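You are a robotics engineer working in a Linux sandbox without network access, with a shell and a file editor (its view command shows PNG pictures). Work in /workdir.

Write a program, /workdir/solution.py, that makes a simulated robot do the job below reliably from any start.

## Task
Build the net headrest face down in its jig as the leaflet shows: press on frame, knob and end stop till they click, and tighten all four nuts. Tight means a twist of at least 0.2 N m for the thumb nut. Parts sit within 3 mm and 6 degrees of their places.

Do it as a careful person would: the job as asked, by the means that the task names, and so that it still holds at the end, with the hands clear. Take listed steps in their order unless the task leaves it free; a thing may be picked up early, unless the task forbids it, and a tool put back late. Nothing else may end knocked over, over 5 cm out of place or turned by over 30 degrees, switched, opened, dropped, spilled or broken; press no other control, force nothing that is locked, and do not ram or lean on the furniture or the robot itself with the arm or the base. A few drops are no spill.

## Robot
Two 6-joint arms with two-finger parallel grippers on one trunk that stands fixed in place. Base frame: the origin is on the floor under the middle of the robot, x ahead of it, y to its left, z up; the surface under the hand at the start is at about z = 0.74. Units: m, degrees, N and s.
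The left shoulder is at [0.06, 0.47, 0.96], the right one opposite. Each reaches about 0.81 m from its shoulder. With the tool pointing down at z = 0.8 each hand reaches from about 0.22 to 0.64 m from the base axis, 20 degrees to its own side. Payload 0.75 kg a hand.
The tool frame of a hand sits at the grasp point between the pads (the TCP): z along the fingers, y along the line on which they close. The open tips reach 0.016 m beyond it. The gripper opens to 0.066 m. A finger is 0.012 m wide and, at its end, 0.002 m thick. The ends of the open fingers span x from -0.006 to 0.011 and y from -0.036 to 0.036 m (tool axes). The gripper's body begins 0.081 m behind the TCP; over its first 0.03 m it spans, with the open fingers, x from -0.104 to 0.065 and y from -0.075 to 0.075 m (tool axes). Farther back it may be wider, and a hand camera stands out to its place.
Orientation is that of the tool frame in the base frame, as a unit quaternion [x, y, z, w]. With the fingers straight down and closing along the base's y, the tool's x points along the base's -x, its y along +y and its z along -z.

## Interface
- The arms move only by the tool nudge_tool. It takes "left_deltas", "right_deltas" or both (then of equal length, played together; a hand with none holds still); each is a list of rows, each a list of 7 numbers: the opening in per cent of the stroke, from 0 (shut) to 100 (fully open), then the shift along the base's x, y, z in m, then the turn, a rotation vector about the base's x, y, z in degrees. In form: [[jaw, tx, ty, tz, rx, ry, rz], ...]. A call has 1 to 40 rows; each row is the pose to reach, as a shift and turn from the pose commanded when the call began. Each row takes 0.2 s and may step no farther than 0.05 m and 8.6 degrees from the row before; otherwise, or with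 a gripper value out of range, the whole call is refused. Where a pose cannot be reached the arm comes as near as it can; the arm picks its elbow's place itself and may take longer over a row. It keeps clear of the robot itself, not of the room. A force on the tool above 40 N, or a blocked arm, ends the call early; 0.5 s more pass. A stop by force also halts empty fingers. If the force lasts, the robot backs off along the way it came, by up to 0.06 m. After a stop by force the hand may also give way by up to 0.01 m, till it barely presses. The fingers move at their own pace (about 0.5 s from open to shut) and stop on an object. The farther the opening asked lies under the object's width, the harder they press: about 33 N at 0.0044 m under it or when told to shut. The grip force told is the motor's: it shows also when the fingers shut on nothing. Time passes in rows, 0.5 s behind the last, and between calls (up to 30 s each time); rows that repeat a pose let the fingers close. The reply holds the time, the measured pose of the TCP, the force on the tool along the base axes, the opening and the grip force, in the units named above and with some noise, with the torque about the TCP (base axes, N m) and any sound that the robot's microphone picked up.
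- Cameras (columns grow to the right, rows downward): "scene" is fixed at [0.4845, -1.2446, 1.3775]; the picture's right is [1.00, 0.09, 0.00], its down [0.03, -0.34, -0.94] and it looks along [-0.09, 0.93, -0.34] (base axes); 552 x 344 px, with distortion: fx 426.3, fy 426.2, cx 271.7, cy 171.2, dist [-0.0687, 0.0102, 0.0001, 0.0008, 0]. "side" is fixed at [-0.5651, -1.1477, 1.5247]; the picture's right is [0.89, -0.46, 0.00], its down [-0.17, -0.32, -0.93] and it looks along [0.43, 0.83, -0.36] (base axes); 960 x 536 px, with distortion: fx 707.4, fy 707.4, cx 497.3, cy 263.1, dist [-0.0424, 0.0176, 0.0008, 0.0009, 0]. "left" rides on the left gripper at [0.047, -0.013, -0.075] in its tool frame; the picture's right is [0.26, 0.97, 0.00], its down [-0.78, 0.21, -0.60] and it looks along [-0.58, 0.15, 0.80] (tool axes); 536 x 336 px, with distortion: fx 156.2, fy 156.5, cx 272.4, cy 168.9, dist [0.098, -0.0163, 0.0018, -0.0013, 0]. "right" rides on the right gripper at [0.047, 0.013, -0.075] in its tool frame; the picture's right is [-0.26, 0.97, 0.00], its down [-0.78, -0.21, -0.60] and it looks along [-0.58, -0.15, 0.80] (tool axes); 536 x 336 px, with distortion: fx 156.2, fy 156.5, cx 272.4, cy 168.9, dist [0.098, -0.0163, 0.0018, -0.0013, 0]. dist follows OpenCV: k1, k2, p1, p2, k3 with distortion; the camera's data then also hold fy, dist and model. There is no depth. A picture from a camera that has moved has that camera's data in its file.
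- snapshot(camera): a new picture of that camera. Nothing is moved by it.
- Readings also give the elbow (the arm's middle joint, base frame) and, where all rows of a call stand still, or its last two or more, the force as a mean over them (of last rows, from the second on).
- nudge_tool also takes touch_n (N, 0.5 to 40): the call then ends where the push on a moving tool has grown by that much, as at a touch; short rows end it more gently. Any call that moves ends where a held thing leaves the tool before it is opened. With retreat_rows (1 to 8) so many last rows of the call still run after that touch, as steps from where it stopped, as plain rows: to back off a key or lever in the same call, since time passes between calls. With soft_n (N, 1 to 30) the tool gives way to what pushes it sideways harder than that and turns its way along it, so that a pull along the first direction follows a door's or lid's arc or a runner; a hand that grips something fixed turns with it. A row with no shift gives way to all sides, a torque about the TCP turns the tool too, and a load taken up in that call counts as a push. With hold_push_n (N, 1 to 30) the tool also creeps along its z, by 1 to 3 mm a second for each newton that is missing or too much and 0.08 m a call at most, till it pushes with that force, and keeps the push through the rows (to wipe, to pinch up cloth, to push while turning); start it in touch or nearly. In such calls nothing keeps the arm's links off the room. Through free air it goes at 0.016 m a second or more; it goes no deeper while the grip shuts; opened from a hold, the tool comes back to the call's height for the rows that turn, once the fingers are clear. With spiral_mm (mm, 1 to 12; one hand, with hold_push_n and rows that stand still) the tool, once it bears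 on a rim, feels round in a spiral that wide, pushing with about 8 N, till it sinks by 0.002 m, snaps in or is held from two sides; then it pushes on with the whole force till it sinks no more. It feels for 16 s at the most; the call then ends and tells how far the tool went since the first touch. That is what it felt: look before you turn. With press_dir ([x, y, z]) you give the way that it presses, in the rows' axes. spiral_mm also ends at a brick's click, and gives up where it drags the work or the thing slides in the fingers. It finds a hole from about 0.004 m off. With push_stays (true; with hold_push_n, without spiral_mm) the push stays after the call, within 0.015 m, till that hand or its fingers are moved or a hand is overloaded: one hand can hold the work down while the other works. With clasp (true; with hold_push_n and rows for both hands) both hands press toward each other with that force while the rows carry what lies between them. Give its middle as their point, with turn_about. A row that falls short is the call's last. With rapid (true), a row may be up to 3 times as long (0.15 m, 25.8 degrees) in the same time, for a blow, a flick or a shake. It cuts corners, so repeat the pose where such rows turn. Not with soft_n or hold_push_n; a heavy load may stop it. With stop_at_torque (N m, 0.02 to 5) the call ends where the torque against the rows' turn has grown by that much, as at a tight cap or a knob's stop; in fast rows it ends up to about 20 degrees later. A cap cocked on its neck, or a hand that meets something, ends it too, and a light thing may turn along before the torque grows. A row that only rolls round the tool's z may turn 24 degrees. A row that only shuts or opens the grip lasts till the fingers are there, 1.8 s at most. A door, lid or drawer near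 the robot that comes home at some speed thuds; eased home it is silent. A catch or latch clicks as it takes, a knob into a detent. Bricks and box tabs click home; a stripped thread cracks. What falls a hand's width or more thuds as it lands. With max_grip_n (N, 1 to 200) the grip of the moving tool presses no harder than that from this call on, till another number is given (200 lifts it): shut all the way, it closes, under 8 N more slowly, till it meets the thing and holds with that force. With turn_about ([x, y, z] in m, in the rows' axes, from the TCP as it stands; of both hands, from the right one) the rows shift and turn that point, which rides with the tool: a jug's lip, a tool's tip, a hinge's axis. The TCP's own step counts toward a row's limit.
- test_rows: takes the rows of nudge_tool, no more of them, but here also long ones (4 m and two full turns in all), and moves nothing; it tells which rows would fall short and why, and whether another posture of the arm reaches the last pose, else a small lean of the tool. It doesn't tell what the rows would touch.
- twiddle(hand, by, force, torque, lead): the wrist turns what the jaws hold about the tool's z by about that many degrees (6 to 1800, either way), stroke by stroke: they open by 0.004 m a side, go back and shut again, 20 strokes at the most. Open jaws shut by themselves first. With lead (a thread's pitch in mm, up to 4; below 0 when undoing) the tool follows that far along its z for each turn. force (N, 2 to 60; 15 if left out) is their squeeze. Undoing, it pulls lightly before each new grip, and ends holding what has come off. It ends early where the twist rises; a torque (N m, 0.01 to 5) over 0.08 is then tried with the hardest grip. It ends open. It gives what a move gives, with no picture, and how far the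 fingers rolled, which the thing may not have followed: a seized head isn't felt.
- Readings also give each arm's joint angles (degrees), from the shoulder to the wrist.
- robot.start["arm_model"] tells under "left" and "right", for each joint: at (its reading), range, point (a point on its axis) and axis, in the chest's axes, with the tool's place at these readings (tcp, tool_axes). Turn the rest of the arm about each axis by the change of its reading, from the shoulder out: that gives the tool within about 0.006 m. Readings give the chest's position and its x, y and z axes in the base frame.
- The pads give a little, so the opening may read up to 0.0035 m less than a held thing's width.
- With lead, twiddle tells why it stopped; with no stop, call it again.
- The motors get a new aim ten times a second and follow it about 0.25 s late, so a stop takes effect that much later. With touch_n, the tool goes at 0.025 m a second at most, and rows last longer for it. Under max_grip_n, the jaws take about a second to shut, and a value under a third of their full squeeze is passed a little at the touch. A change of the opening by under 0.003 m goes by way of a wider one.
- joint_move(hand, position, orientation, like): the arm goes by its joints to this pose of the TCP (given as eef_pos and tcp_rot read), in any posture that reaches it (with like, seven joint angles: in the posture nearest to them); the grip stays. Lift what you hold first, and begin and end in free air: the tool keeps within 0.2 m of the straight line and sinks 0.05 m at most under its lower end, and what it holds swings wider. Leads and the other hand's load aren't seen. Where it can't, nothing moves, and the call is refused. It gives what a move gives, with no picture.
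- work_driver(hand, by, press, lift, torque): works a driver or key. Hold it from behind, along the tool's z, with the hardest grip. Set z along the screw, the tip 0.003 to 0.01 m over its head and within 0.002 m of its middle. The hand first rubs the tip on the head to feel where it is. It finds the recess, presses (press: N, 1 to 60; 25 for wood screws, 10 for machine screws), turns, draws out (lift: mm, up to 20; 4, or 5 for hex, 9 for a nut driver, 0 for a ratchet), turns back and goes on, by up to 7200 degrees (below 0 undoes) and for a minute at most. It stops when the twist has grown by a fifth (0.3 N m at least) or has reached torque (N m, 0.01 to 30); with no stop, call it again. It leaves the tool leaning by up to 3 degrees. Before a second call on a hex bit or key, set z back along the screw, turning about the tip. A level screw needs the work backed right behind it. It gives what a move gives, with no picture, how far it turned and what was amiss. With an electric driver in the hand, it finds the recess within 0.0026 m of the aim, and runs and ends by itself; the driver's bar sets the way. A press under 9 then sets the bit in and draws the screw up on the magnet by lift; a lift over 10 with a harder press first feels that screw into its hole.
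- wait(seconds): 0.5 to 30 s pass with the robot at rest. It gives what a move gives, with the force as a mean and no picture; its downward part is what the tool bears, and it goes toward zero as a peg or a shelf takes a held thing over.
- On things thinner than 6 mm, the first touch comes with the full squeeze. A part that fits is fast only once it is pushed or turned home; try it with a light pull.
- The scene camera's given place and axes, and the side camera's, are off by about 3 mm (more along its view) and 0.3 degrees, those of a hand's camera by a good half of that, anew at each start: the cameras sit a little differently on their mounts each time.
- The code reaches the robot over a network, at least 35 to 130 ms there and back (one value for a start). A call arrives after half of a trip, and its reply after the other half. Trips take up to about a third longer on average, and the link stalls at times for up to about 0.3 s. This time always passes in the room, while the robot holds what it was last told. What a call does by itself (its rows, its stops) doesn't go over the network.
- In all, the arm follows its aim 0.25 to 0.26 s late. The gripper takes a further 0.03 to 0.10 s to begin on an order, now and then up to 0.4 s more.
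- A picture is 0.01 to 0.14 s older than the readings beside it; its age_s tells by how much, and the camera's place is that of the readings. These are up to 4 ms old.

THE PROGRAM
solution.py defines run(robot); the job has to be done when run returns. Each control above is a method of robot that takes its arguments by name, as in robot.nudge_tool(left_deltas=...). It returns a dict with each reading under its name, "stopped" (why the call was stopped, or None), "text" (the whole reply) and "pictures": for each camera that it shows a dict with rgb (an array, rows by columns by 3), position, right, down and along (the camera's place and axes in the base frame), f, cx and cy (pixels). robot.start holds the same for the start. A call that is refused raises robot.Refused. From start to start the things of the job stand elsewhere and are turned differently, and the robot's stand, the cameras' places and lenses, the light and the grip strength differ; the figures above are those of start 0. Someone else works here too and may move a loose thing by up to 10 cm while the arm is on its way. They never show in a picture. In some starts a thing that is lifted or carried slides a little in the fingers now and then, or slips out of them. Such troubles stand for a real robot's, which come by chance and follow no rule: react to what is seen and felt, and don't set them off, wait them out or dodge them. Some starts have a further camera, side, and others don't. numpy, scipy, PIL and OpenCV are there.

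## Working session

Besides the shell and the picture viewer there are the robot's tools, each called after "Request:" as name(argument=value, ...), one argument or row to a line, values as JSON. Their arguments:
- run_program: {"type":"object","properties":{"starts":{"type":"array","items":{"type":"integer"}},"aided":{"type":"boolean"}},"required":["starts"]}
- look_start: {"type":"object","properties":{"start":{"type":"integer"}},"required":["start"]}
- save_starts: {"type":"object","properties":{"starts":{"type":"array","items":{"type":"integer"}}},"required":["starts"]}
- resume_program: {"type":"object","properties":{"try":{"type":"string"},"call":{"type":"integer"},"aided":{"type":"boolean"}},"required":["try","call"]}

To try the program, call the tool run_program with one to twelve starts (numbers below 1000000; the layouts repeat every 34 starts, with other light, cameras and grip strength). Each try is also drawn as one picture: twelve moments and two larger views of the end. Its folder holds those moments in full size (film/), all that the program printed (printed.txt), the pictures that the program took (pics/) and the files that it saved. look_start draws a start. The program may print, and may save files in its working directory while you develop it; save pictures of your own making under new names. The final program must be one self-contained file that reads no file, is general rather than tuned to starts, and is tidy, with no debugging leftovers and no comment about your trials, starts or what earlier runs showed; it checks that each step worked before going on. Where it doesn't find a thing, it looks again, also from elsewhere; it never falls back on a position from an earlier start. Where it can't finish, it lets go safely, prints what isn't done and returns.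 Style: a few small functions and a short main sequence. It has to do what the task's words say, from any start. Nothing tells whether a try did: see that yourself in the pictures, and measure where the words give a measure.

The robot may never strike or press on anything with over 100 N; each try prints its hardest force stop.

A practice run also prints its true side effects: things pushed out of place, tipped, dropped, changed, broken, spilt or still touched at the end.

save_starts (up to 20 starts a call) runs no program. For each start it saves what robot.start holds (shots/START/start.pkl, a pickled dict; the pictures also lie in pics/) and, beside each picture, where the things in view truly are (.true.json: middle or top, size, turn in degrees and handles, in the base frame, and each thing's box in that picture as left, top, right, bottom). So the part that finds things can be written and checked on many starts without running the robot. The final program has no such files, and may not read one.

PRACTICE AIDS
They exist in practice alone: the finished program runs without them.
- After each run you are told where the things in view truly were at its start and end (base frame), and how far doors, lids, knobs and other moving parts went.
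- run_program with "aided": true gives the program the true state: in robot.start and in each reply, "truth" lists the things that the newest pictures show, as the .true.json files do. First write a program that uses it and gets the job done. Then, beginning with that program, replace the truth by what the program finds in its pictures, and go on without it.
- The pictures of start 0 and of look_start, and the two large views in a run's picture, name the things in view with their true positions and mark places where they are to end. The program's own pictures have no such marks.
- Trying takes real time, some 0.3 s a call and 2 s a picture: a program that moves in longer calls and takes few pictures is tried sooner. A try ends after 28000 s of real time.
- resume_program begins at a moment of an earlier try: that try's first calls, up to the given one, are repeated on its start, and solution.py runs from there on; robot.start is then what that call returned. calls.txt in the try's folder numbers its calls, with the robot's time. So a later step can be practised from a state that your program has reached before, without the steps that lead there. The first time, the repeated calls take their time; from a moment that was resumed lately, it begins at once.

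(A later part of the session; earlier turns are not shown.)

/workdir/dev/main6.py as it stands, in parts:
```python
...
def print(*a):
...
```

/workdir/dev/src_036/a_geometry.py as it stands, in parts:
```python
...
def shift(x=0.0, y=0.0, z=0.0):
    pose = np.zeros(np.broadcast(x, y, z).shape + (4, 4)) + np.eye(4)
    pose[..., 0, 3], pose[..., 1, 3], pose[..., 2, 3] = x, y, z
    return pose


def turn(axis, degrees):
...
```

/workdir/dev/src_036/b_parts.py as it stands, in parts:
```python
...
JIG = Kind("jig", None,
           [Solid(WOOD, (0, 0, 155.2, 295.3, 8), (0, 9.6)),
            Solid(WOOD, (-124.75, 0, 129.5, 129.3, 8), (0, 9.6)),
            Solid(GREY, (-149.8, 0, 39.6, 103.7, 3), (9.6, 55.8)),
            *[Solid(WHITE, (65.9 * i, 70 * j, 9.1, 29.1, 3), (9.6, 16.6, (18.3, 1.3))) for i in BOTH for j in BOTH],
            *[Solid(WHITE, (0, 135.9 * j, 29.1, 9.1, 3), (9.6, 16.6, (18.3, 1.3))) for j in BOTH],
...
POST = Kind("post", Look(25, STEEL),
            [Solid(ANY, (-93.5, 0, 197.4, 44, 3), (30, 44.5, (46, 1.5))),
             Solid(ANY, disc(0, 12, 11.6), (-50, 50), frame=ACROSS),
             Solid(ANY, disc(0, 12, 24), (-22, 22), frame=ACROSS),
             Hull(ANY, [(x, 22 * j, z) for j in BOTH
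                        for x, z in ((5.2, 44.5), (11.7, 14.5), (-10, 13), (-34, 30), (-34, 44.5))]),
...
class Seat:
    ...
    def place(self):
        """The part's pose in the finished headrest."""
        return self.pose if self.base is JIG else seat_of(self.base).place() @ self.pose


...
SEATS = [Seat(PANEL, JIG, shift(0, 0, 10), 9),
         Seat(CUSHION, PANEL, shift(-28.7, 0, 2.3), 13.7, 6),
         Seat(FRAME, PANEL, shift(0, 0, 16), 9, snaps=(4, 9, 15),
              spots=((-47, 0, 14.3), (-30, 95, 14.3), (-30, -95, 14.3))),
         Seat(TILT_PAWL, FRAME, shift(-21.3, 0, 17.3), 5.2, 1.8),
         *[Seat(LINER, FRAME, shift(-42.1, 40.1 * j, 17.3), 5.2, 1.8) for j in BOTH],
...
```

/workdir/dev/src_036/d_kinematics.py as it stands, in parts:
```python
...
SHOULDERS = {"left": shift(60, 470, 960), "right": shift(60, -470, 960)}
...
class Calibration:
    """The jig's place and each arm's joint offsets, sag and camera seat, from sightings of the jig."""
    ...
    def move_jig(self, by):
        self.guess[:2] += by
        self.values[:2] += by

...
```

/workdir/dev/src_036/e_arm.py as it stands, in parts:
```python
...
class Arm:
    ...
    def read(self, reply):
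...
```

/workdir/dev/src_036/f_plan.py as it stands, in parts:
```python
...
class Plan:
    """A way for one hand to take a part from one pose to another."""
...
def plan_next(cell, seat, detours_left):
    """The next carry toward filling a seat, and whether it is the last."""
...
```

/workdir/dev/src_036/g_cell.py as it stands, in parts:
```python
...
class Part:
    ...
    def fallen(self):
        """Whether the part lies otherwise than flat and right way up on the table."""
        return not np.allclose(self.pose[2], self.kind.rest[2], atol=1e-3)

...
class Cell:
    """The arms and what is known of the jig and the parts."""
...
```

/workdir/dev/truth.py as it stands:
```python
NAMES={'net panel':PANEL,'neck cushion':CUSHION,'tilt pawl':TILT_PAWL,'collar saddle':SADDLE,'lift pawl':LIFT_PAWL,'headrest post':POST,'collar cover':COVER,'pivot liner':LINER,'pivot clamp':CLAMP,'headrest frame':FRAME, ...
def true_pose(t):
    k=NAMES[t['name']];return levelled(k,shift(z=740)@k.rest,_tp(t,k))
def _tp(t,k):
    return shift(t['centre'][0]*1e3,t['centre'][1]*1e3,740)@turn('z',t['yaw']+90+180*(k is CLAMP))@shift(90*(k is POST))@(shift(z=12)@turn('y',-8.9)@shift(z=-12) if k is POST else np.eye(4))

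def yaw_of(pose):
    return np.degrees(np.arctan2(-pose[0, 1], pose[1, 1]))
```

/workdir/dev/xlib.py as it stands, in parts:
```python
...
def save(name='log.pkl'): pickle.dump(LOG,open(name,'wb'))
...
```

```bash
cd /workdir/dev; cat src/e_arm.py; cat mock.py | head -120
```

```text
# ---------------------------------------------------------------- arms

STROKE = 66.3
PULSE = (0.25, 0.5, 0.75, 1, 1, 1, 1, 1, 0.6, 0.3)
PARKED = np.array([0.0, -35, 125, 0, 80, 0])
LIMITS = LOWEST - [0, 0, 8, 9, 5, 2.5], HIGHEST + [0, 1.5, 9, 9, 3.5, 2.5]


class Trouble(Exception):
    """A step that didn't work."""


def offset(start, end):
    """The shift and the turn, along fixed axes, that lead from one pose to another."""
    return np.r_[(end - start)[:3, 3], to_twist(end @ inv(start))[3:]]


def between(start, end, shares):
    way = offset(start, end)
    poses = np.array([from_twist(share * way) @ start for share in shares])
    poses[:, :3, 3] = start[:3, 3] + np.outer(shares, way[:3])
    return poses


def steps_to(start, end, length, angle=8.0):
    way = offset(start, end)
    count = 1 + int(max(np.linalg.norm(way[:3]) / length, np.linalg.norm(way[3:]) / angle))
    return between(start, end, np.arange(1, count + 1) / count)


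class Arm:
    """An arm whose commands lead its soft joints by their sag and friction."""

    SAG = np.array([(0.015, -0.09, -0.145, 0.01, -0.035, 0), (0, -0.125, -0.07, -0.1, -0.23, 0)])
    FRICTION = np.array([(0.135, 0.17, 0.415, 0.14, 0.185, 0.095), (0, 0.075, -0.01, 0, -0.05, 0)])
    GIVE = np.array([0.9, 0.23, 0.25, 0.7, 1.2, 5])

    def __init__(self, robot, hand, calibration):
        self.robot, self.hand, self.calibration = robot, hand, calibration
        self.held, self.grip, self.jaws, self.trim = None, None, STROKE, np.zeros(6)
        self.anchor, self.clicks = None, 0
        self.read(robot.start)
        self.take_aim()

    def read(self, reply):
        joints = np.delete(reply[f"{self.hand}_joint angles"], 2) * SENSES[self.hand]
        told = shift(*np.multiply(reply[f"{self.hand}_eef_pos"], 1000))
        told[:3, :3] = Rotation.from_quat(reply[f"{self.hand}_tcp_rot"]).as_matrix()
        poses = links(self.hand, joints)
        slopes = turn_slopes(poses, AXES, poses[-1])
        self.set_joints(joints + np.linalg.solve(slopes.T @ slopes + np.eye(6),
                                                 slopes.T @ to_twist(inv(poses[-1]) @ told)))
        self.opening, self.reply = 1000 * reply[f"{self.hand}_width"], reply
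        self.clicks += reply["text"].count("snap") - reply["text"].count("pop")

    def call(self, control, **arguments):
        try:
            self.read(control(**arguments))
        except self.robot.Refused as refusal:
            raise Trouble(f"a move of the {self.hand} arm was refused ({refusal})") from None

    def set_joints(self, joints):
        self.joints = joints
        if self.held:
            self.held.pose = self.tool() @ inv(self.grip)

    def tool(self):
        return self.calibration.tool(self.hand, self.joints)

    def view(self):
        picture = self.robot.snapshot(camera=self.hand)["pictures"][self.hand]
        view = View(picture, self.tool() @ self.calibration.mount(self.hand))
        for points, side in itertools.product((FINGER, KNUCKLE), BOTH):
            view.free[view.region(apply(self.tool(), (points + [0, self.opening / 2, 0]) * [1, side, 1]))] = 0
        return view

    def command(self, joints, sense):
        """The pose to ask for so that the joints, turning in the given senses, come to these angles."""
        torques = weight_torques(links(self.hand, joints))
        lead = self.SAG[0] + self.SAG[1] * torques + sense * (self.FRICTION[0] + self.FRICTION[1] * abs(torques))
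        return links(self.hand, limited(joints + lead + self.trim, *LIMITS))[-1]

    def take_aim(self, away=0.0):
        """Makes the commanded pose a known one: where the hand is, or so far forward and up from there."""
        self.aim = shift(away, 0, away) @ self.command(self.joints, 0)
        self.call(self.robot.joint_move, hand=self.hand, like=self.reply[f"{self.hand}_joint angles"],
                  position=(self.aim[:3, 3] / 1000).tolist(),
                  orientation=Rotation.from_matrix(self.aim[:3, :3]).as_quat().tolist())

    def send(self, aims, **options):
        aims = np.vstack([steps_to(a, b, 49, 8.5) for a, b in zip([self.aim, *aims], aims)])
        for first in range(0, len(aims), 40):
            rows = [[min(100 * self.jaws / STROKE, 100), *offset(self.aim, aim) / [1000, 1000, 1000, 1, 1, 1]]
                    for aim in aims[first:first + 40]]
            self.call(self.robot.nudge_tool, **{f"{self.hand}_deltas": np.array(rows).tolist()}, **options)
            self.aim = aims[first + len(rows) - 1]
            if self.reply["stopped"] or "out of reach" in self.reply["text"]:
                why = self.reply["stopped"]
                self.take_aim(12 * ("robot's body" in self.reply["text"]))
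                if why and "torque grew" in why:
                    return False
                raise Trouble(f"the {self.hand} arm was held up ({why})")
        return True

    def follow(self, path, learn=False, **options):
        """Runs through joint postures, easing in to the last; learn trims later commands by what it is missed by."""
        sense, aims = np.zeros(6), [self.aim]
        for before, joints in zip([self.joints, *path], path):
            sense = (sense + (joints - before) / 0.06).clip(-1, 1)
            aims.append(self.command(joints, sense))
        arrived = self.send([*aims[1:-1], *between(*aims[-2:], (0.55, 0.87, 1, 1))], **options)
        if arrived and learn:
            self.trim += 0.4 * (path[-1] - self.joints).clip(-1.5, 1.5)
        return arrived

    def bearing(self, joints):
        """How much farther the joints have to be asked to turn for the tool to bear straight down with a newton."""
        poses = links(self.hand, joints)
        return -self.GIVE * np.degrees(turn_slopes(poses, AXES, shift(*poses[-1, :3, 3]))[2]) / 1000

    def glide(self, *tools, step=12.0, swing=7.6, learn=False, short=0.3, bear=0.0, push=0.0, **options):
        """Moves the tool along straight lines, by step or swing in each row, unless a joint would fall short by much.

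        It bears down with about bear newtons on the way, and with push newtons for a moment at the end.
        """
        poses = np.vstack([steps_to(a, b, step, swing) for a, b in zip([self.tool(), *tools], tools)])
        path = np.array([self.calibration.joints(self.hand, pose) for pose in poses])
        if np.abs(path - path.clip(*LIMITS)).max() > short:
            raise Trouble(f"the {self.hand} arm doesn't reach")
        path = [joints + bear * self.bearing(joints) for joints in path]
        if push:
            path += [path[-1] + share * push * self.bearing(path[-1]) for share in PULSE]
        return self.follow(path, learn, **options)

    def lift(self, height):
        self.glide(shift(z=height) @ self.tool(), step=10, short=90)

    def set_jaws(self, opening):
        """Shuts the jaws with the arm's aim kept, or opens them with its push taken off."""
        self.jaws = opening
        self.send([self.command(self.joints, 0) if opening else self.aim] * 3)


"""smoke test of ../solution.py on a kinematic stand-in: python mock.py START"""
import sys,os,runpy,pickle,numpy as np
os.makedirs('/tmp/mock%s'%sys.argv[1],exist_ok=True);os.chdir('/tmp/mock%s'%sys.argv[1])
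G={'__name__':'sol'};exec(compile(open('/workdir/solution.py').read(),'/workdir/solution.py','exec'),G);globals().update({k:v for k,v in G.items() if k[:2]!='__'})
class Mock:
    class Refused(Exception): pass
    def __init__(s,st):
        s.r=pickle.load(open(f'/workdir/shots/{st}/start.pkl','rb'));s.t=0
        s.q={h:np.delete(s.r[h+'_joint angles'],2)*SENSES[h] for h in SENSES};s.aim={h:links(h,q)[-1] for h,q in s.q.items()};s.w={h:66 for h in SENSES}
        import json,glob
        T=[]
        for f in glob.glob(f'/workdir/shots/{st}/pics/*.true.json'):
            t=json.load(open(f));t=t if isinstance(t,list) else next(v for v in t.values() if isinstance(v,list));T+=[x for x in t if x['centre'] not in [o['centre'] for o in T]]
        s.start=dict(s.reply(),truth=T)
    def reply(s):
        r=dict(stopped=None,text='',clock=s.t)
        for h,q in s.q.items():
            p=links(h,q)[-1];r.update({h+'_joint angles':np.insert(q*SENSES[h],2,0).tolist(),h+'_eef_pos':p[:3,3]/1e3,h+'_tcp_rot':Rotation.from_matrix(p[:3,:3]).as_quat(),h+'_width':s.w[h]/1e3,h+'_ft_force':[0,0,0],h+'_mean force':[0,0,0],h+'_wrist_torque':[0,0,0],h+'_grasp_force':0})
        return r
    def to(s,h,aim):
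        c=joints_for(h,aim)
        if np.abs(links(h,c)[-1]-aim).max()>0.5 or c[1]>70 or c[4]>126 or abs(c[5])>175: print('UNREACHABLE',h,c)
        t=weight_torques(links(h,c));m=c-Arm.SAG[0]-Arm.SAG[1]*t;f=Arm.FRICTION[0]+Arm.FRICTION[1]*abs(t);s.q[h]=s.q[h].clip(m-f,m+f)
    def nudge_tool(s,**k):
        for h in SENSES:
            last=np.zeros(7);base=s.aim[h];assert len(k.get(h+'_deltas',[]))<=40
            for row in k.get(h+'_deltas',[]):
                row=np.array(row);assert 0<=row[0]<=100 and np.linalg.norm((row-last)[1:4])<=.05;last=row;s.t+=.2
                a=from_twist([0,0,0,*row[4:]])@base;a[:3,3]=base[:3,3]+row[1:4]*1e3;s.to(h,a);s.aim[h]=a;s.w[h]=row[0]*.663 or W[0]
        s.t+=.6;s.n=getattr(s,'n',0)+('stop_at_torque' in k);return dict(s.reply(),stopped='the torque grew' if 'stop_at_torque' in k and s.n%5>2 else None)
    def joint_move(s,hand,position,orientation,like=None):
        a=shift(*np.multiply(position,1e3));a[:3,:3]=Rotation.from_quat(orientation).as_matrix();s.aim[hand]=a;s.to(hand,a);s.t+=1.3;return s.reply()
    def wait(s,seconds): s.t+=seconds;return s.reply()
    def twiddle(s,**k): return s.reply()
    def snapshot(s,camera):
        c=links(camera,s.q[camera])[-1]@MOUNTS[camera]
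        return dict(stopped=None,text='',pictures={camera:dict(s.r['pictures'][camera],position=c[:3,3]/1e3,right=c[:3,0],down=c[:3,1],along=c[:3,2])})
W=[20];_pu=G['pick_up']
def pu(cell,plan,*a,**k): W[0]=plan.width-1;return _pu(cell,plan,*a,**k)
G['pick_up']=pu;G['fit']=lambda *a,**k:(np.eye(4),0.8,np.diag([9,9,9,99,99,99.]));G['dump']=lambda **k:0
if os.path.exists('/workdir/dev/mockx.py'): exec(open('/workdir/dev/mockx.py').read())
m=Mock(int(sys.argv[1]));G['run'](m);print('mock',sys.argv[1],'done at %.0f s, cpu %.0f'%(m.t,time.process_time()))
```

```bash
cd /workdir/runs/036_start163; grep -n joint_move calls.txt; ls pics/*.png | sed 's/pics\///' | tr '\n' ' ' | cut -c1-4000; echo; cd ../036_start167;  grep -n joint_move calls.txt; cd ../036_start179; grep -n joint_move calls.txt; cat /workdir/dev/sh.py | head -30; cat /workdir/dev/mk.sh /workdir/dev/final.sh; cat /workdir/dev/main6.py | head -120
```

```text
1:1 0.8 s joint_move
2:2 1.7 s joint_move
466:466 1086.9 s joint_move
000_left.png 000_right.png 000_scene.png 000_side.png 003_left.png 004_right.png 008_left.png 011_left.png 015_left.png 018_left.png 021_left.png 024_left.png 026_left.png 031_right.png 034_right.png 038_right.png 041_right.png 043_right.png 046_right.png 048_right.png 051_right.png 053_right.png 056_right.png 058_right.png 061_right.png 063_right.png 066_right.png 072_left.png 074_left.png 077_left.png 079_left.png 081_left.png 085_right.png 088_right.png 092_left.png 096_right.png 100_left.png 104_right.png 106_right.png 110_left.png 112_left.png 116_right.png 118_right.png 121_right.png 123_right.png 125_right.png 129_right.png 131_right.png 138_right.png 140_right.png 142_right.png 146_right.png 148_right.png 156_left.png 158_left.png 160_left.png 164_left.png 168_left.png 170_left.png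 172_left.png 175_left.png 177_left.png 179_left.png 183_left.png 185_left.png 187_left.png 190_left.png 192_left.png 194_left.png 197_left.png 200_left.png 202_left.png 205_left.png 208_left.png 211_right.png 214_right.png 216_right.png 220_right.png 222_right.png 224_right.png 226_right.png 229_right.png 231_right.png 234_right.png 237_right.png 240_right.png 243_right.png 245_right.png 247_right.png 249_right.png 254_right.png 256_right.png 261_right.png 263_right.png 265_right.png 270_right.png 272_right.png 277_right.png 279_right.png 282_right.png 287_right.png 290_right.png 297_left.png 299_left.png 301_left.png 305_left.png 307_left.png 314_right.png 316_right.png 318_right.png 322_right.png 324_right.png 326_right.png 328_right.png 331_right.png 335_right.png 338_right.png 340_right.png 344_right.png 347_right.png 349_right.png 351_right.png 354_right.png 358_right.png 361_right.png 364_left.png 367_right.png 369_right.png 371_right.png 375_right.png 378_right.png 380_right.png 382_right.png 385_right.png 388_right.png 391_right.png 394_right.png 397_right.png 400_right.png 403_right.png 406_right.png 411_right.png 413_right.png 415_right.png 417_right.png 419_right.png 421_right.png 426_right.png 428_right.png 430_right.png 432_right.png 435_right.png 438_right.png 442_right.png 445_right.png 449_right.png 451_right.png 454_left.png 457_right.png 459_right.png 462_right.png 466_right.png 468_right.png 470_right.png 472_right.png 475_right.png 478_right.png 480_right.png 482_right.png 484_right.png 489_right.png 491_right.png 494_right.png 496_right.png 499_right.png 502_right.png 505_right.png 507_right.png 509_right.png 513_right.png 519_right.png 521_right.png 524_right.png 526_right.png 528_right.png 530_right.png 532_right.png 534_right.png 536_right.png 540_right.png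 542_right.png 548_right.png 550_right.png 552_right.png 557_right.png 559_right.png 564_right.png 566_right.png 568_right.png 572_right.png 574_right.png 580_right.png 582_right.png 584_right.png 588_right.png 590_right.png 

1:1 0.8 s joint_move
2:2 1.6 s joint_move
90:90 281.9 s joint_move
446:446 1039.5 s joint_move
1:1 0.8 s joint_move
2:2 1.7 s joint_move
1542:1542 4691.0 s joint_move
1877:1877 5599.3 s joint_move
1882:1882 5607.4 s joint_move
1976:1976 5899.0 s joint_move
1985:1985 5922.2 s joint_move
2069:2069 6184.3 s joint_move
2079:2079 6209.6 s joint_move
2165:2165 6464.5 s joint_move
2174:2174 6487.9 s joint_move
import glob,re,collections,numpy as np
D=collections.defaultdict(list)
for f in sorted(glob.glob('/workdir/runs/0[23]*_start*/notes.txt')):
    if int(f.split('/')[-2][:3])<29: continue
    S=[]
    for l in open(f):
        m=re.search(r' plan (.*) (left|right) ',l)
        if m: k=m.group(1);S=[]
        m=re.search(r' seen \[(.*)\] (\S+)',l)
        if m:
            e=np.array(m.group(1).split(),float);S.append((float(m.group(2)),np.hypot(*e[:2])))
            if len(S)==3: D[k].append((round(S[0][0]-min(S[1][0],S[2][0]),2),round(max(S[1][1],S[2][1]),1),f.split('/')[-2][1:].replace('_start','/'),l.split()[0]))
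for k,v in D.items(): print(k,len(v),[' '.join(map(str,x)) for x in sorted(v)[-3:]],[' '.join(map(str,x)) for x in sorted(v,key=lambda x:x[1])[-2:]])
#!/bin/bash
# mk.sh main.py "RESUME=None;LAST=3"
cd /workdir/dev; (cat src/*.py truth.py; echo "RESUME=None;LAST=99;$2"; [ -n "$1" ] && cat $1; cat tail.py) > ../solution.py; python -m py_compile ../solution.py
#!/bin/bash
# builds the clean program into /workdir/dev/final.py
cd /workdir/dev; cat src/*.py | grep -v "^ *note(" > final.py; python -m py_compile final.py; wc -l final.py; awk 'length>120' final.py
python - <<'P'
import re,ast,collections
s=open('final.py').read();n=collections.Counter(re.findall(r'[A-Za-z_]\w*',s))
D=set()
for x in ast.walk(ast.parse(s)):
    if isinstance(x,(ast.FunctionDef,ast.ClassDef)): D.add(x.name)
    if isinstance(x,ast.Name) and isinstance(x.ctx,ast.Store): D.add(x.id)
    if isinstance(x,ast.Attribute) and isinstance(x.ctx,ast.Store) and len(re.findall(r'\.'+x.attr+r'\b',s))<2: print('attr',x.attr)
print('unused',[d for d in D if n[d]<2])
P
def true_part(cell,views,lost):
    k=lost.kind;T=[t for t in DEV['truth_seen'] if NAMES.get(t['name']) is k]
    cen=lambda t:np.array(t['centre'])*1e3-[*cell.true_jig,740]
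    T=[t for t in T if all(np.linalg.norm(cen(t)-p.middle())>14 for p in cell.parts if p.kind is k)]
    if not T: return None,None
    t=T[-1];H=[]
    for b in range(0,360,15) if 4<t['tilt']<176 else (0,):
        R=turn('x',t['tilt'])@turn('z',b)
        for a in ([t['yaw']+90+180*(k is CLAMP)-yaw_of(R)] if abs(R[2,1])<.97 else range(0,360,20)):
            H.append(shift(*cen(t))@turn('z',a)@R@shift(*-k.middle))
    F=[cell.locate(views,Part(k,h),[2.5,2.5,.7,2,2,3]) for h in H];pose,sh=max(F,key=lambda f:f[1])
    note('true part',k.name,cen(t),t['tilt'],sh,tilt_of(pose));return Part(k,pose),t
def scrutinise_aided(cell,lost,far=True):
    k=lost.kind;DEV['truth_seen']=[];p=lost;A=[]
    if far:
        A=look_round(cell, lost.middle() * [1, 1, 0.3], 240);p,t=true_part(cell,A,lost)
        if not p: return
    V=look_round(cell,p.middle(),115+k.size.max()/3);p,t=true_part(cell,V,lost)
    if not p: return
    dump(kind='case',name=k.name,far=[(v.call,v.pose) for v in A],near=[(v.call,v.pose) for v in V],lost=lost.pose,pose=p.pose,t=t,parts=[(q.kind.name,q.pose,bool(q.seat)) for q in cell.parts],leaflet=cell.leaflet,values=cell.calibration.values)
    if t['tilt']<2 and t['foot_top_z'][0]<.742: p.pose=levelled(k,k.rest,p.pose)
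    cell.parts.append(p)
_insert=insert;RNG=np.random.default_rng()
def insert(cell,arm,seat,place):
    if DEV['mode']=='drop' and seat not in DEV.setdefault('dropped',[]) and RNG.random()<.75:
        DEV['dropped'].append(seat)
        path=plan_path(cell,arm,cell.calibration.joints(arm.hand,shift(z=seat.entry+30)@cell.fitted(seat.base).pose@place@arm.grip).clip(LOWEST,HIGHEST))
        n=max(1,int((len(path)-1)*RNG.uniform(.35,1)));arm.follow(path[:n]);arm.jaws=arm.opening+12;arm.follow(path[n:n+1]);arm.set_jaws(0)
        raise Trouble('practice drop of '+seat.kind.name)
    DEV.setdefault('dropped',[]).append(seat)
    return _insert(cell,arm,seat,place)
def flips(cell):
    find_missing(cell)
    for k in (END_STOP,TILT_PAWL,CLAMP,LINER,COVER,KNOB,LIFT_PAWL):
      try:
        part=cell.loose(k)[0]
        for rests in (sorted(k.rests[1],key=lambda s:abs(s[2,:3]@k.size))[:2],k.rests[2]):
            O=[]
            for rest in rests:
                spots,costs=free_spots(cell,part,rest)
                for hand in SHOULDERS:
                    remote=2*costs+((np.linalg.norm((cell.calibration.jig()@spots-SHOULDERS[hand])[:,:2,3],axis=1)-390)/70)**2
                    O+=[Plan(cell,hand,part,part.pose,spots[i]) for i in np.argsort(remote)[:6]]
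            pl=cheapest(O);note('FLIP',k.name,pl.cost)
            if np.isinf(pl.cost): break
            move_aside(cell,pl);cell.parts=[p for p in cell.parts if p is not part];scrutinise_aided(cell,part,False);find_missing(cell);part=cell.parts[-1]
        for n in range(4):
            if part.fallen():
                pl=plan_righting(cell,part);note('RIGHT',k.name,tilt_of(part.pose),pl and pl.cost)
                if not pl: break
                move_aside(cell,pl)
                if part in cell.parts: cell.parts.remove(part)
                scrutinise_aided(cell,part,False);find_missing(cell);part=cell.parts[-1]
      except Trouble as e:
        note('TROUBLE',e,show=True);recover(cell);find_missing(cell)
STEPS=[(fit_part,s) for s in SEATS]
if not TIGHT: tighten=lambda *a:0
import builtins
def print(*a):
    s=' '.join(map(str,a))
    if s.startswith(('Trying','Not fitted')):
        note('TROUBLE',s[:110].replace('Trying again: ',''),show='practice' not in s);cell=DEV['cell']
        if sys.exc_info()[0] is not Trouble: note(traceback.format_exc()[-600:],show=True)
        if 'seat' in DEV: tell_truth(cell,DEV['seat'].kind);checkpoint(cell,DEV['step'])
        DEV['bad']=DEV.get('bad',0)+('to be seen' in s)+('no hand' in s)/2
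        if DEV['bad']>=1.5: raise KeyError('dev stop')
    else: builtins.print(s)
_persist=persist;_scrutinise=scrutinise;_look_round=look_round
def look_round(cell,*a):
    V=_look_round(cell,*a);DEV['rounds']=DEV.get('rounds',[])[-1:]+[V];return V
def scrutinise(cell,lost):
    if DEV['mode']!='plain' and AIDED: return scrutinise_aided(cell,lost)
    before=list(cell.parts);DEV['rounds']=[];_scrutinise(cell,lost);new=cell.parts[len(before):];A,V=DEV['rounds'][0],DEV['rounds'][-1]
    dump(kind='case',name=lost.kind.name,far=[(v.call,v.pose) for v in A],near=[(v.call,v.pose) for v in V],lost=lost.pose,pose=(new or [lost])[0].pose,t=dict(tilt=-1-(not new)),parts=[(q.kind.name,q.pose,bool(q.seat)) for q in before],leaflet=cell.leaflet,values=cell.calibration.values);tell_truth(cell,lost.kind)
def persist(cell,job,*what):
    DEV['cell']=cell
    if job is find_jig:
        st=int(os.getcwd().split('start')[-1].split('mock')[-1].split('_')[0]);DEV['mode']=MODES.get(st,'plain');T=DEV['robot'].start.get('truth')
        if T: cell.true_jig=np.array([t for t in T if t['name']=='headrest post'][0]['centre'][:2])*1e3+[47,395];dump(kind='survey',truth=T)
    if (job,*what) in STEPS:
        if DEV['mode']=='flip': flips(cell);raise KeyError('flips done')
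        DEV['seat'],DEV['step']=what[0],STEPS.index((job,*what));checkpoint(cell,DEV['step'])
    _persist(cell,job,*what)
    if (job,*what) in STEPS: tell_truth(cell,what[0].kind)
    if (job,*what)==STEPS[-1]: note('ALL DONE',show=True)
_push_home=push_home
def push_home(cell,arm,seat,twin,goal,slack):
    if DEV['mode']=='soft' and seat.snaps and seat not in DEV.setdefault('softed',[]):
        DEV['softed'].append(seat);return True
    return _push_home(cell,arm,seat,twin,goal,slack)
_press_home=press_home
def press_home(cell):
    r=_press_home(cell)
    if DEV['mode']=='soft' and DEV['seat'] is SEATS[-1] and not DEV.get('faked'):
        DEV['faked']=1;cell.arms['left'].clicks-=1;_press_home(cell);cell.arms['left'].clicks+=1
    return r
```

```bash
cd /workdir/runs/036_start163/pics; python - <<'P'
from PIL import Image, ImageDraw
import glob
def sheet(names,out,cols=4):
    ims=[Image.open(glob.glob(f'{n}_*.png')[0]).convert('RGB') for n in names]
    w,h=ims[0].size
    S=Image.new('RGB',(w*cols,h*((len(ims)+cols-1)//cols)))
    for i,(im,n) in enumerate(zip(ims,names)):
        ImageDraw.Draw(im).text((5,5),str(n),fill=(255,0,0));S.paste(im,(i%cols*w,i//cols*h))
    S.save(out)
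sheet([116,118,121,123,125,129,131,138,140,142,146,148],'/tmp/s163a.png')
sheet([499,502,505,507,509,513,519,524,528,536,588,590],'/tmp/s163b.png')
P
```

```text
(no output)
```

View /tmp/s163a.png

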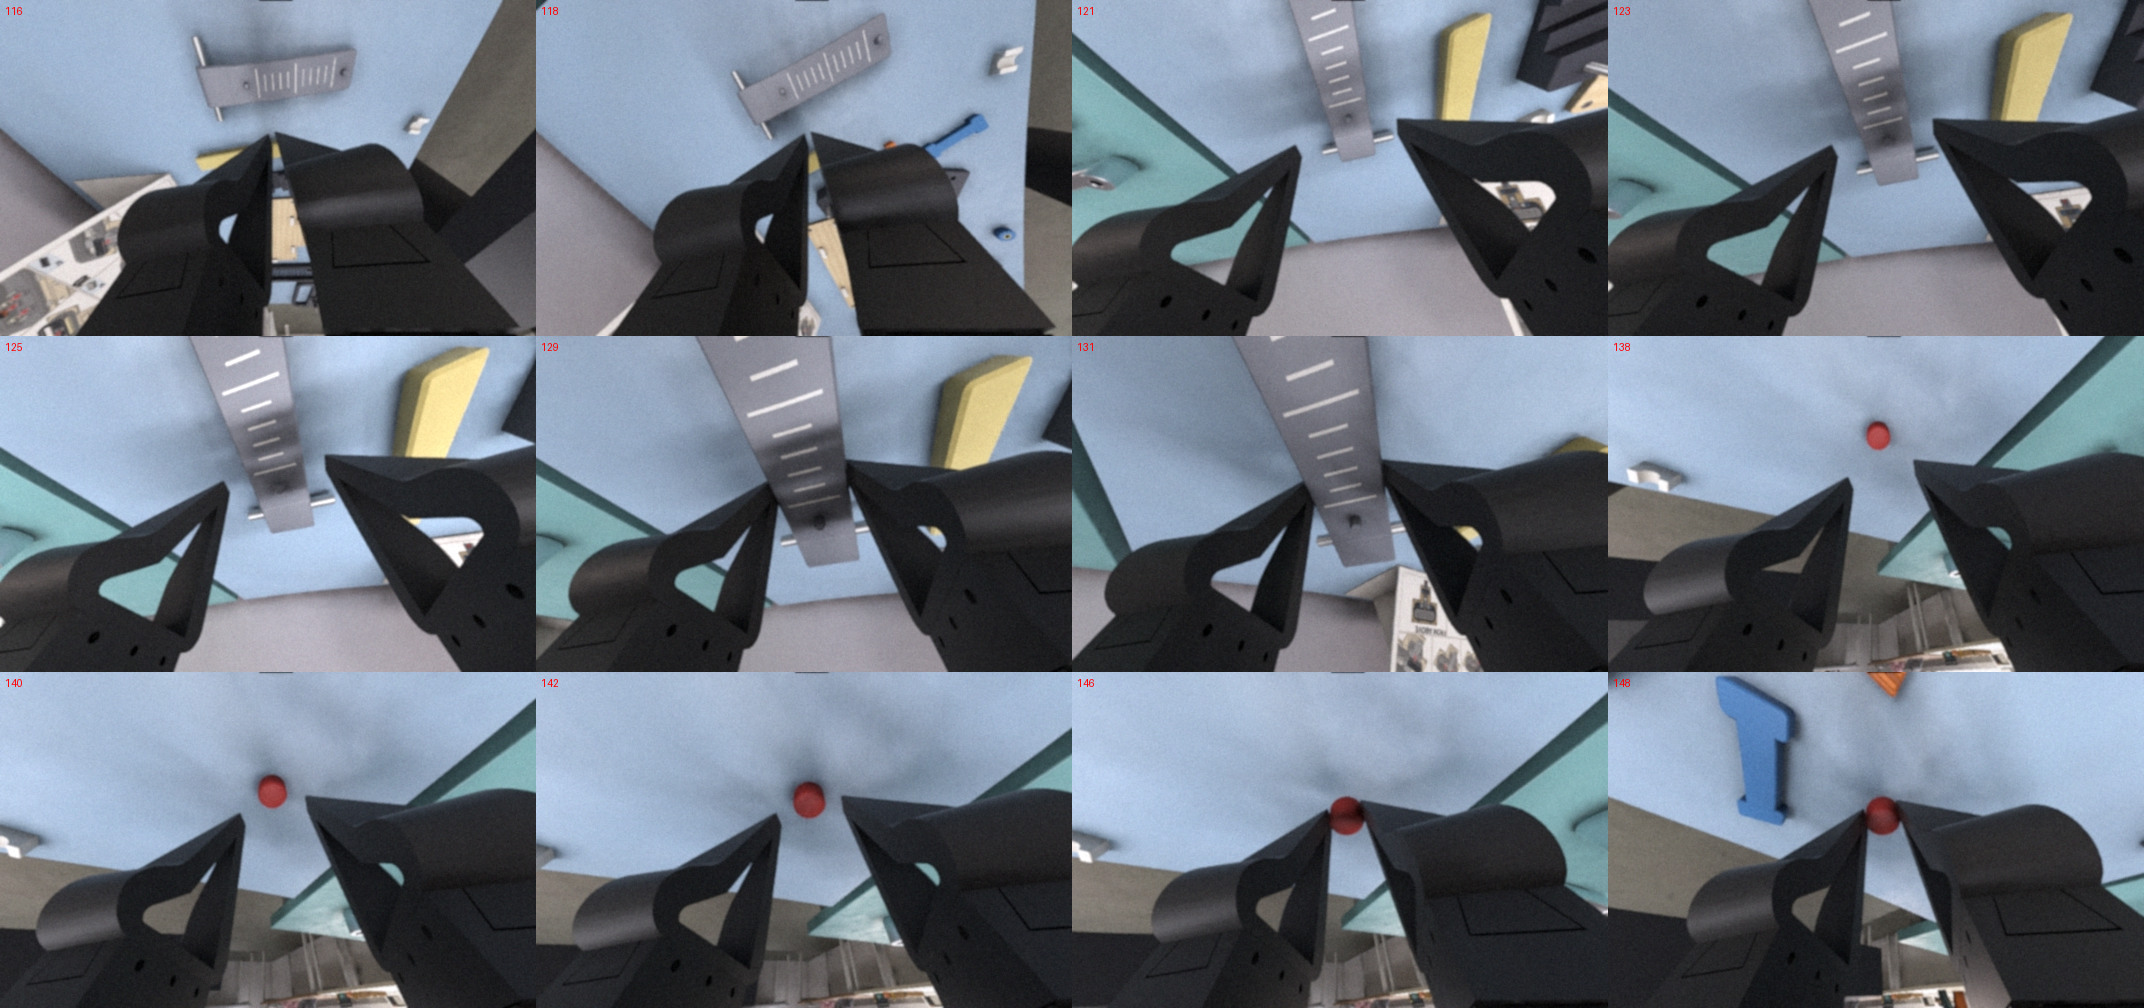

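View /tmp/s163b.png

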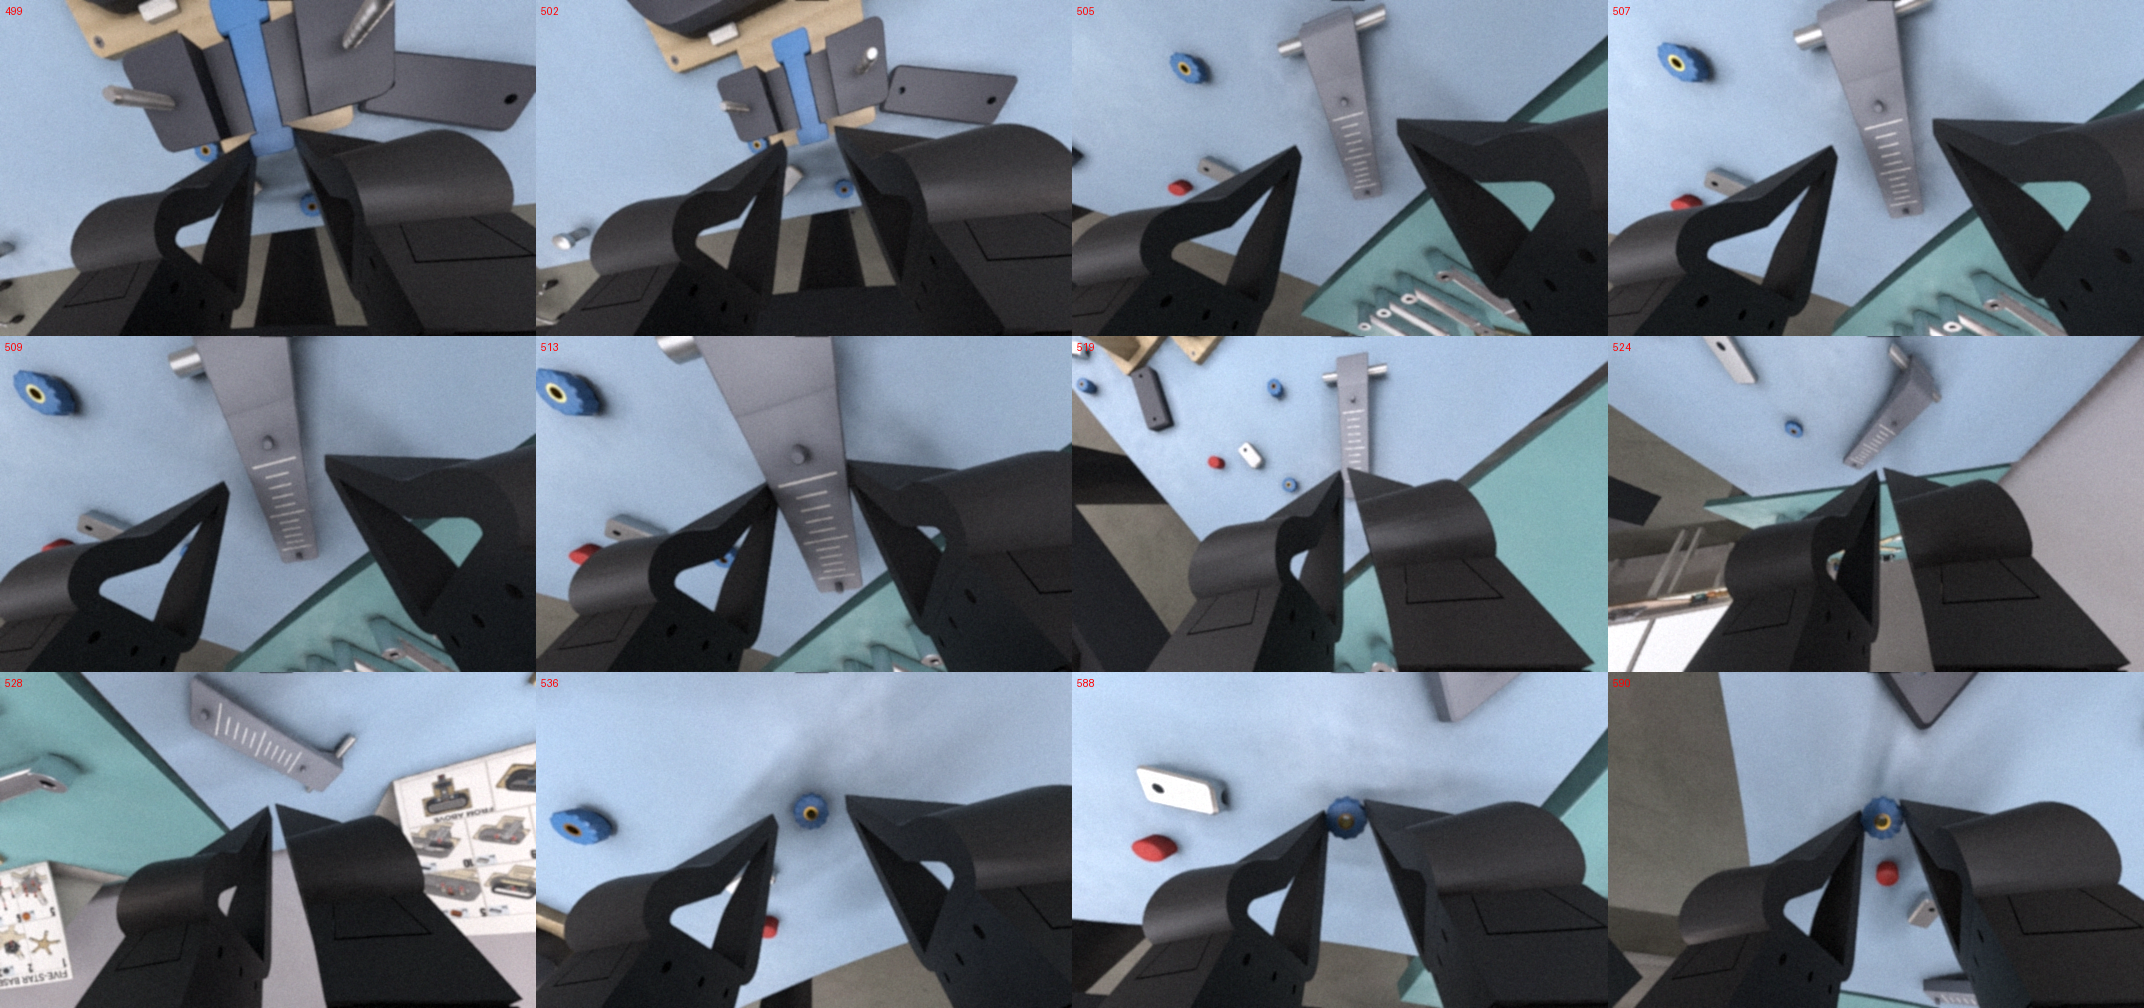

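```bash
cd /workdir/dev; cat src/d_kinematics.py | sed -n 55,132p; cat ../runs/036_start163/pics/519_right.json; sed -n 1,60p src/c_vision.py; nproc
```

```text
    for mass, link, centre in ((0.8, 1, (20, 0, 200)), (0.75, 2, (0, 0, 190)), (1.0, 5, (5, 0, -110))):
        lever = apply(poses[link], centre) - poses[:, :3, 3]
        axes = poses[range(6), :3, AXES]
        torques[:link + 1] += (0.0098 * mass * (lever[:, 0] * axes[:, 1] - lever[:, 1] * axes[:, 0]))[:link + 1]
    return torques


class Calibration:
    """The jig's place and each arm's joint offsets, sag and camera seat, from sightings of the jig."""

    ARM_GUESS = np.r_[np.zeros(6), 0, 0.03, 0.1, 0.2, 0, 0, np.zeros(6)]
    ARM_SPREAD = np.r_[1, 1, 0.7, 3, 2, 3, 0.01, 0.08, 0.1, 0.3, 0.3, 0.01, 1.2, 1.5, 2, 0.2, 0.2, 0.2]
    PLAY = np.array([0.3, 0.3, 0.3, 0.06, 0.06, 0.06])
    SLOTS = {"left": slice(3, 21), "right": slice(21, 39)}

    def __init__(self):
        self.guess = np.r_[550, 0, 0, self.ARM_GUESS, self.ARM_GUESS]
        self.spread = np.r_[30, 30, 0.1, self.ARM_SPREAD, self.ARM_SPREAD]
        self.values, self.covariance = self.guess.copy(), np.diag(self.spread ** 2)
        self.sightings = []

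    def jig(self):
        return shift(*self.values[:2], TABLE) @ turn("z", self.values[2])

    def move_jig(self, by):
        self.guess[:2] += by
        self.values[:2] += by

    def deviation(self, hand, joints):
        values = self.values[self.SLOTS[hand]]
        return values[:6] + values[6:12] * weight_torques(links(hand, joints))

    def tool(self, hand, joints):
        return inv(self.jig()) @ links(hand, joints + self.deviation(hand, joints))[-1]

    def joints(self, hand, tool):
        joints = joints_for(hand, self.jig() @ tool)
        return joints - self.deviation(hand, joints - self.deviation(hand, joints))

    def readings(self, hand, tools):
        """About what the joints would read at each of many tool poses."""
        return joints_for(hand, self.jig() @ tools) - self.values[self.SLOTS[hand]][:6]

    def room(self, hand, tools):
        return joint_room(self.readings(hand, tools))

    def mount(self, hand):
        return MOUNTS[hand] @ from_twist(self.values[self.SLOTS[hand]][12:])

    def camera(self, hand, joints):
        """The camera's pose, and how it moves against the jig with each of the values."""
        poses = links(hand, joints + self.deviation(hand, joints))
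        camera = poses[-1] @ self.mount(hand)
        turns = turn_slopes(np.vstack([poses, [self.jig()]]), AXES + (2,), camera)
        slopes = np.zeros((6, len(self.values)))
        slopes[:3, :2], slopes[:, 2] = -camera[:2, :3].T, -turns[:, 6]
        slopes[:, self.SLOTS[hand]] = np.c_[turns[:, :6], turns[:, :6] * weight_torques(poses), np.eye(6)]
        return inv(self.jig()) @ camera, slopes

    def doubt(self, hand, joints):
        """Covariance of the camera's pose against the jig."""
        slopes = self.camera(hand, joints)[1]
        return slopes @ self.covariance @ slopes.T + np.diag(self.PLAY ** 2)

    def learn(self, hand, joints, camera, information):
        weight = inv(inv(information + 1e-6 * np.eye(6)) + np.diag(self.PLAY ** 2))
        self.sightings.append((hand, joints, camera, weight))
        for _ in range(3 if len(self.sightings) < 12 else 1):
            matrix, vector = np.diag(self.spread ** -2), (self.guess - self.values) / self.spread ** 2
            for hand, joints, seen, weight in self.sightings:
                camera, slopes = self.camera(hand, joints)
                error = to_twist(inv(camera) @ seen)
                pull = slopes.T @ weight / (1 + error @ weight @ error / 20)
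                matrix, vector = matrix + pull @ slopes, vector + pull @ error
            self.covariance = inv(matrix)
            self.values = self.values + self.covariance @ vector


{"position": [0.5669, -0.6364, 1.0206], "right": [0.6944, -0.6983, -0.1737], "down": [-0.7162, -0.6938, -0.0744], "along": [-0.0685, 0.1761, -0.982], "f": 156.2, "cx": 272.4, "cy": 168.9, "fy": 156.5, "dist": [0.098, -0.0163, 0.0018, -0.0013, 0], "model": "radial", "age_s": 0.036}# ---------------------------------------------------------------- pictures

TABLE_POINTS = level_grid(np.arange(-280, 121, 20), np.arange(-560, 561, 20)).reshape(-1, 3)


def values_at(image, pixels):
    pixels = np.rint(pixels).astype(int)
    return image[pixels[..., 1].clip(0, image.shape[0] - 1), pixels[..., 0].clip(0, image.shape[1] - 1)]


class View:
    """A hand camera's picture, the camera's pose and the pixels that the fingers leave free."""

    def __init__(self, picture, pose):
        self.rgb = np.asarray(picture["rgb"], np.float32)
        self.focal = np.array([picture["f"], picture.get("fy", picture["f"])])
        self.centre = np.array([picture["cx"], picture["cy"]])
        self.lens = np.array(picture.get("dist", np.zeros(5)), float)
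        self.pose, self.table_colour = pose, np.float32([130, 150, 170])
        self.free = np.zeros(self.rgb.shape[:2], np.uint8)
        self.free[4:-3, 3:-3] = 1

    def project(self, points):
        seen = apply(inv(self.pose), points)
        depth = np.maximum(seen[..., 2], 1e-3)
        x, y = seen[..., 0] / depth, seen[..., 1] / depth
        r2 = np.minimum(x * x + y * y, 5.0)
        k1, k2, p1, p2 = self.lens[:4]
        gain = 1 + k1 * r2 + k2 * r2 * r2 + 2 * (p1 * y + p2 * x).clip(-0.02, 0.02)
        return np.stack([x * gain + p2 * r2, y * gain + p1 * r2], -1).clip(-9, 9) * self.focal + self.centre

    def colours(self, pixels):
        return cv2.remap(self.rgb, pixels.astype(np.float32), None, cv2.INTER_LINEAR,
                         borderMode=cv2.BORDER_REPLICATE)

    def balance(self, bodies):
        """Notes the colour of the bare table, against which all other colours are judged."""
        points = TABLE_POINTS[self.sees(TABLE_POINTS, bodies)]
        points = points[np.argsort(np.linalg.norm(points - self.pose[:3, 3], axis=1))[:400]]
        if len(points):
            self.table_colour = np.median(values_at(self.rgb, self.project(points)), axis=0) + 1e-3

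    def shows(self, pixels):
        return values_at(self.free, pixels) > 0

    def sees(self, points, bodies):
        """Which of the points are in the picture and not behind one of the bodies."""
        seen = self.shows(self.project(points))
        for shape, pose in bodies:
            seen[seen] = ~shape.hides(apply(inv(pose), points[seen]), apply(inv(pose), self.pose[:3, 3]))
        return seen

    def region(self, points, margin=5):
        """The pixels within the convex hull of some points."""
        polygon = cv2.convexHull(np.rint(self.project(points)).astype(np.int32))
        return cv2.polylines(cv2.fillConvexPoly(np.zeros_like(self.free), polygon, 1), [polygon], True, 1, margin) > 0

    def silhouette(self, shape, pose, margin):
        """The pixels that a body covers, its holes included."""
        return np.any([self.region(apply(pose, piece[:, :3]), margin) for piece in shape.pieces if len(piece)], axis=0)
2
```

```bash
cd /workdir/dev; cat > p163.py <<'P'
import sys,json,glob,time,numpy as np
from PIL import Image
src=''.join(open(f).read() for f in sorted(glob.glob('src/*.py')))
G={'__name__':'sol','note':lambda *a,**k:print(*a)};exec(compile(src,'sol','exec'),G);globals().update({k:v for k,v in G.items() if k[:2]!='__'})
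np.set_printoptions(precision=2,suppress=True)
def mkcell(jx,jy,upto):
    c=Cell.__new__(Cell);c.calibration,c.parts=Calibration(),[];c.jig,c.leaflet=Part(JIG,np.eye(4)),shift(150);c.lost,c.dropped,c.visited=[],[],[]
    c.calibration.move_jig([jx-550,jy])
    for s in SEATS[:upto]:
        p=Part(s.kind,s.place());p.seat=s;c.parts.append(p)
    return c
if __name__=='__main__':
  for dz,tip in ((0,0),(0,2),(-4,0.5),(4,0.5)):
    c=mkcell(580,-80,8)
    p=Part(POST,shift(44,-439,dz)@turn('z',-41+float(sys.argv[1]))@turn('y',tip)@POST.rest);c.parts.append(p)
    t=time.time();print(dz,tip,p.fallen(),[(Plan(c,h,p,p.pose,SEATS[8].place()).cost,Plan(c,h,p,p.pose,SEATS[8].place()).take_costs.min()) for h in SHOULDERS])
    try: pl,last=plan_next(c,SEATS[8],5);print(pl.cost,last,pl.goal[:3,3],time.time()-t)
    except Trouble as e: print(e)
P
python p163.py 90 & python p163.py 0 > /tmp/o0; wait; cat /tmp/o0
```

```text
0 0 False [(np.float64(inf), np.float64(inf)), (np.float64(0.08559356840314715), np.float64(0.006294218526234598))]
0.08559356840314715 True [-42.1   0.   46.2] 0.19594597816467285
0 2 True [(np.float64(inf), np.float64(inf)), (np.float64(0.11423320718461909), np.float64(0.0038031203780864308))]
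0.010097338904321029 False [-205.87 -472.71    0.12] 2.4028077125549316
-4 0.5 True [(np.float64(inf), np.float64(inf)), (np.float64(0.10109928819861747), np.float64(0.005581750123456825))]
0.011875968649691423 False [  21.75 -499.01    0.12] 1.5428457260131836
4 0.5 True [(np.float64(inf), np.float64(inf)), (np.float64(0.08316306604976181), np.float64(0.005581750123456825))]
0.011875968649691423 False [-205.87 -472.71    0.12] 1.6220474243164062
0 0 False [(np.float64(inf), np.float64(inf)), (np.float64(0.07335242642592277), np.float64(0.006294218526234598))]
0.07335242642592277 True [-42.1   0.   46.2] 0.22435212135314941
0 2 True [(np.float64(inf), np.float64(inf)), (np.float64(0.09817765509434098), np.float64(0.0038031203780864308))]
0.010097338904321029 False [-205.87 -472.71    0.12] 2.6319587230682373
-4 0.5 True [(np.float64(inf), np.float64(inf)), (np.float64(0.08230057807495139), np.float64(0.005581750123456825))]
0.011875968649691423 False [   9.2  -322.01    0.12] 1.790853500366211
4 0.5 True [(np.float64(inf), np.float64(inf)), (np.float64(0.07304709893380204), np.float64(0.005581750123456825))]
0.011875968649691423 False [-205.87 -472.71    0.12] 1.6965782642364502
```

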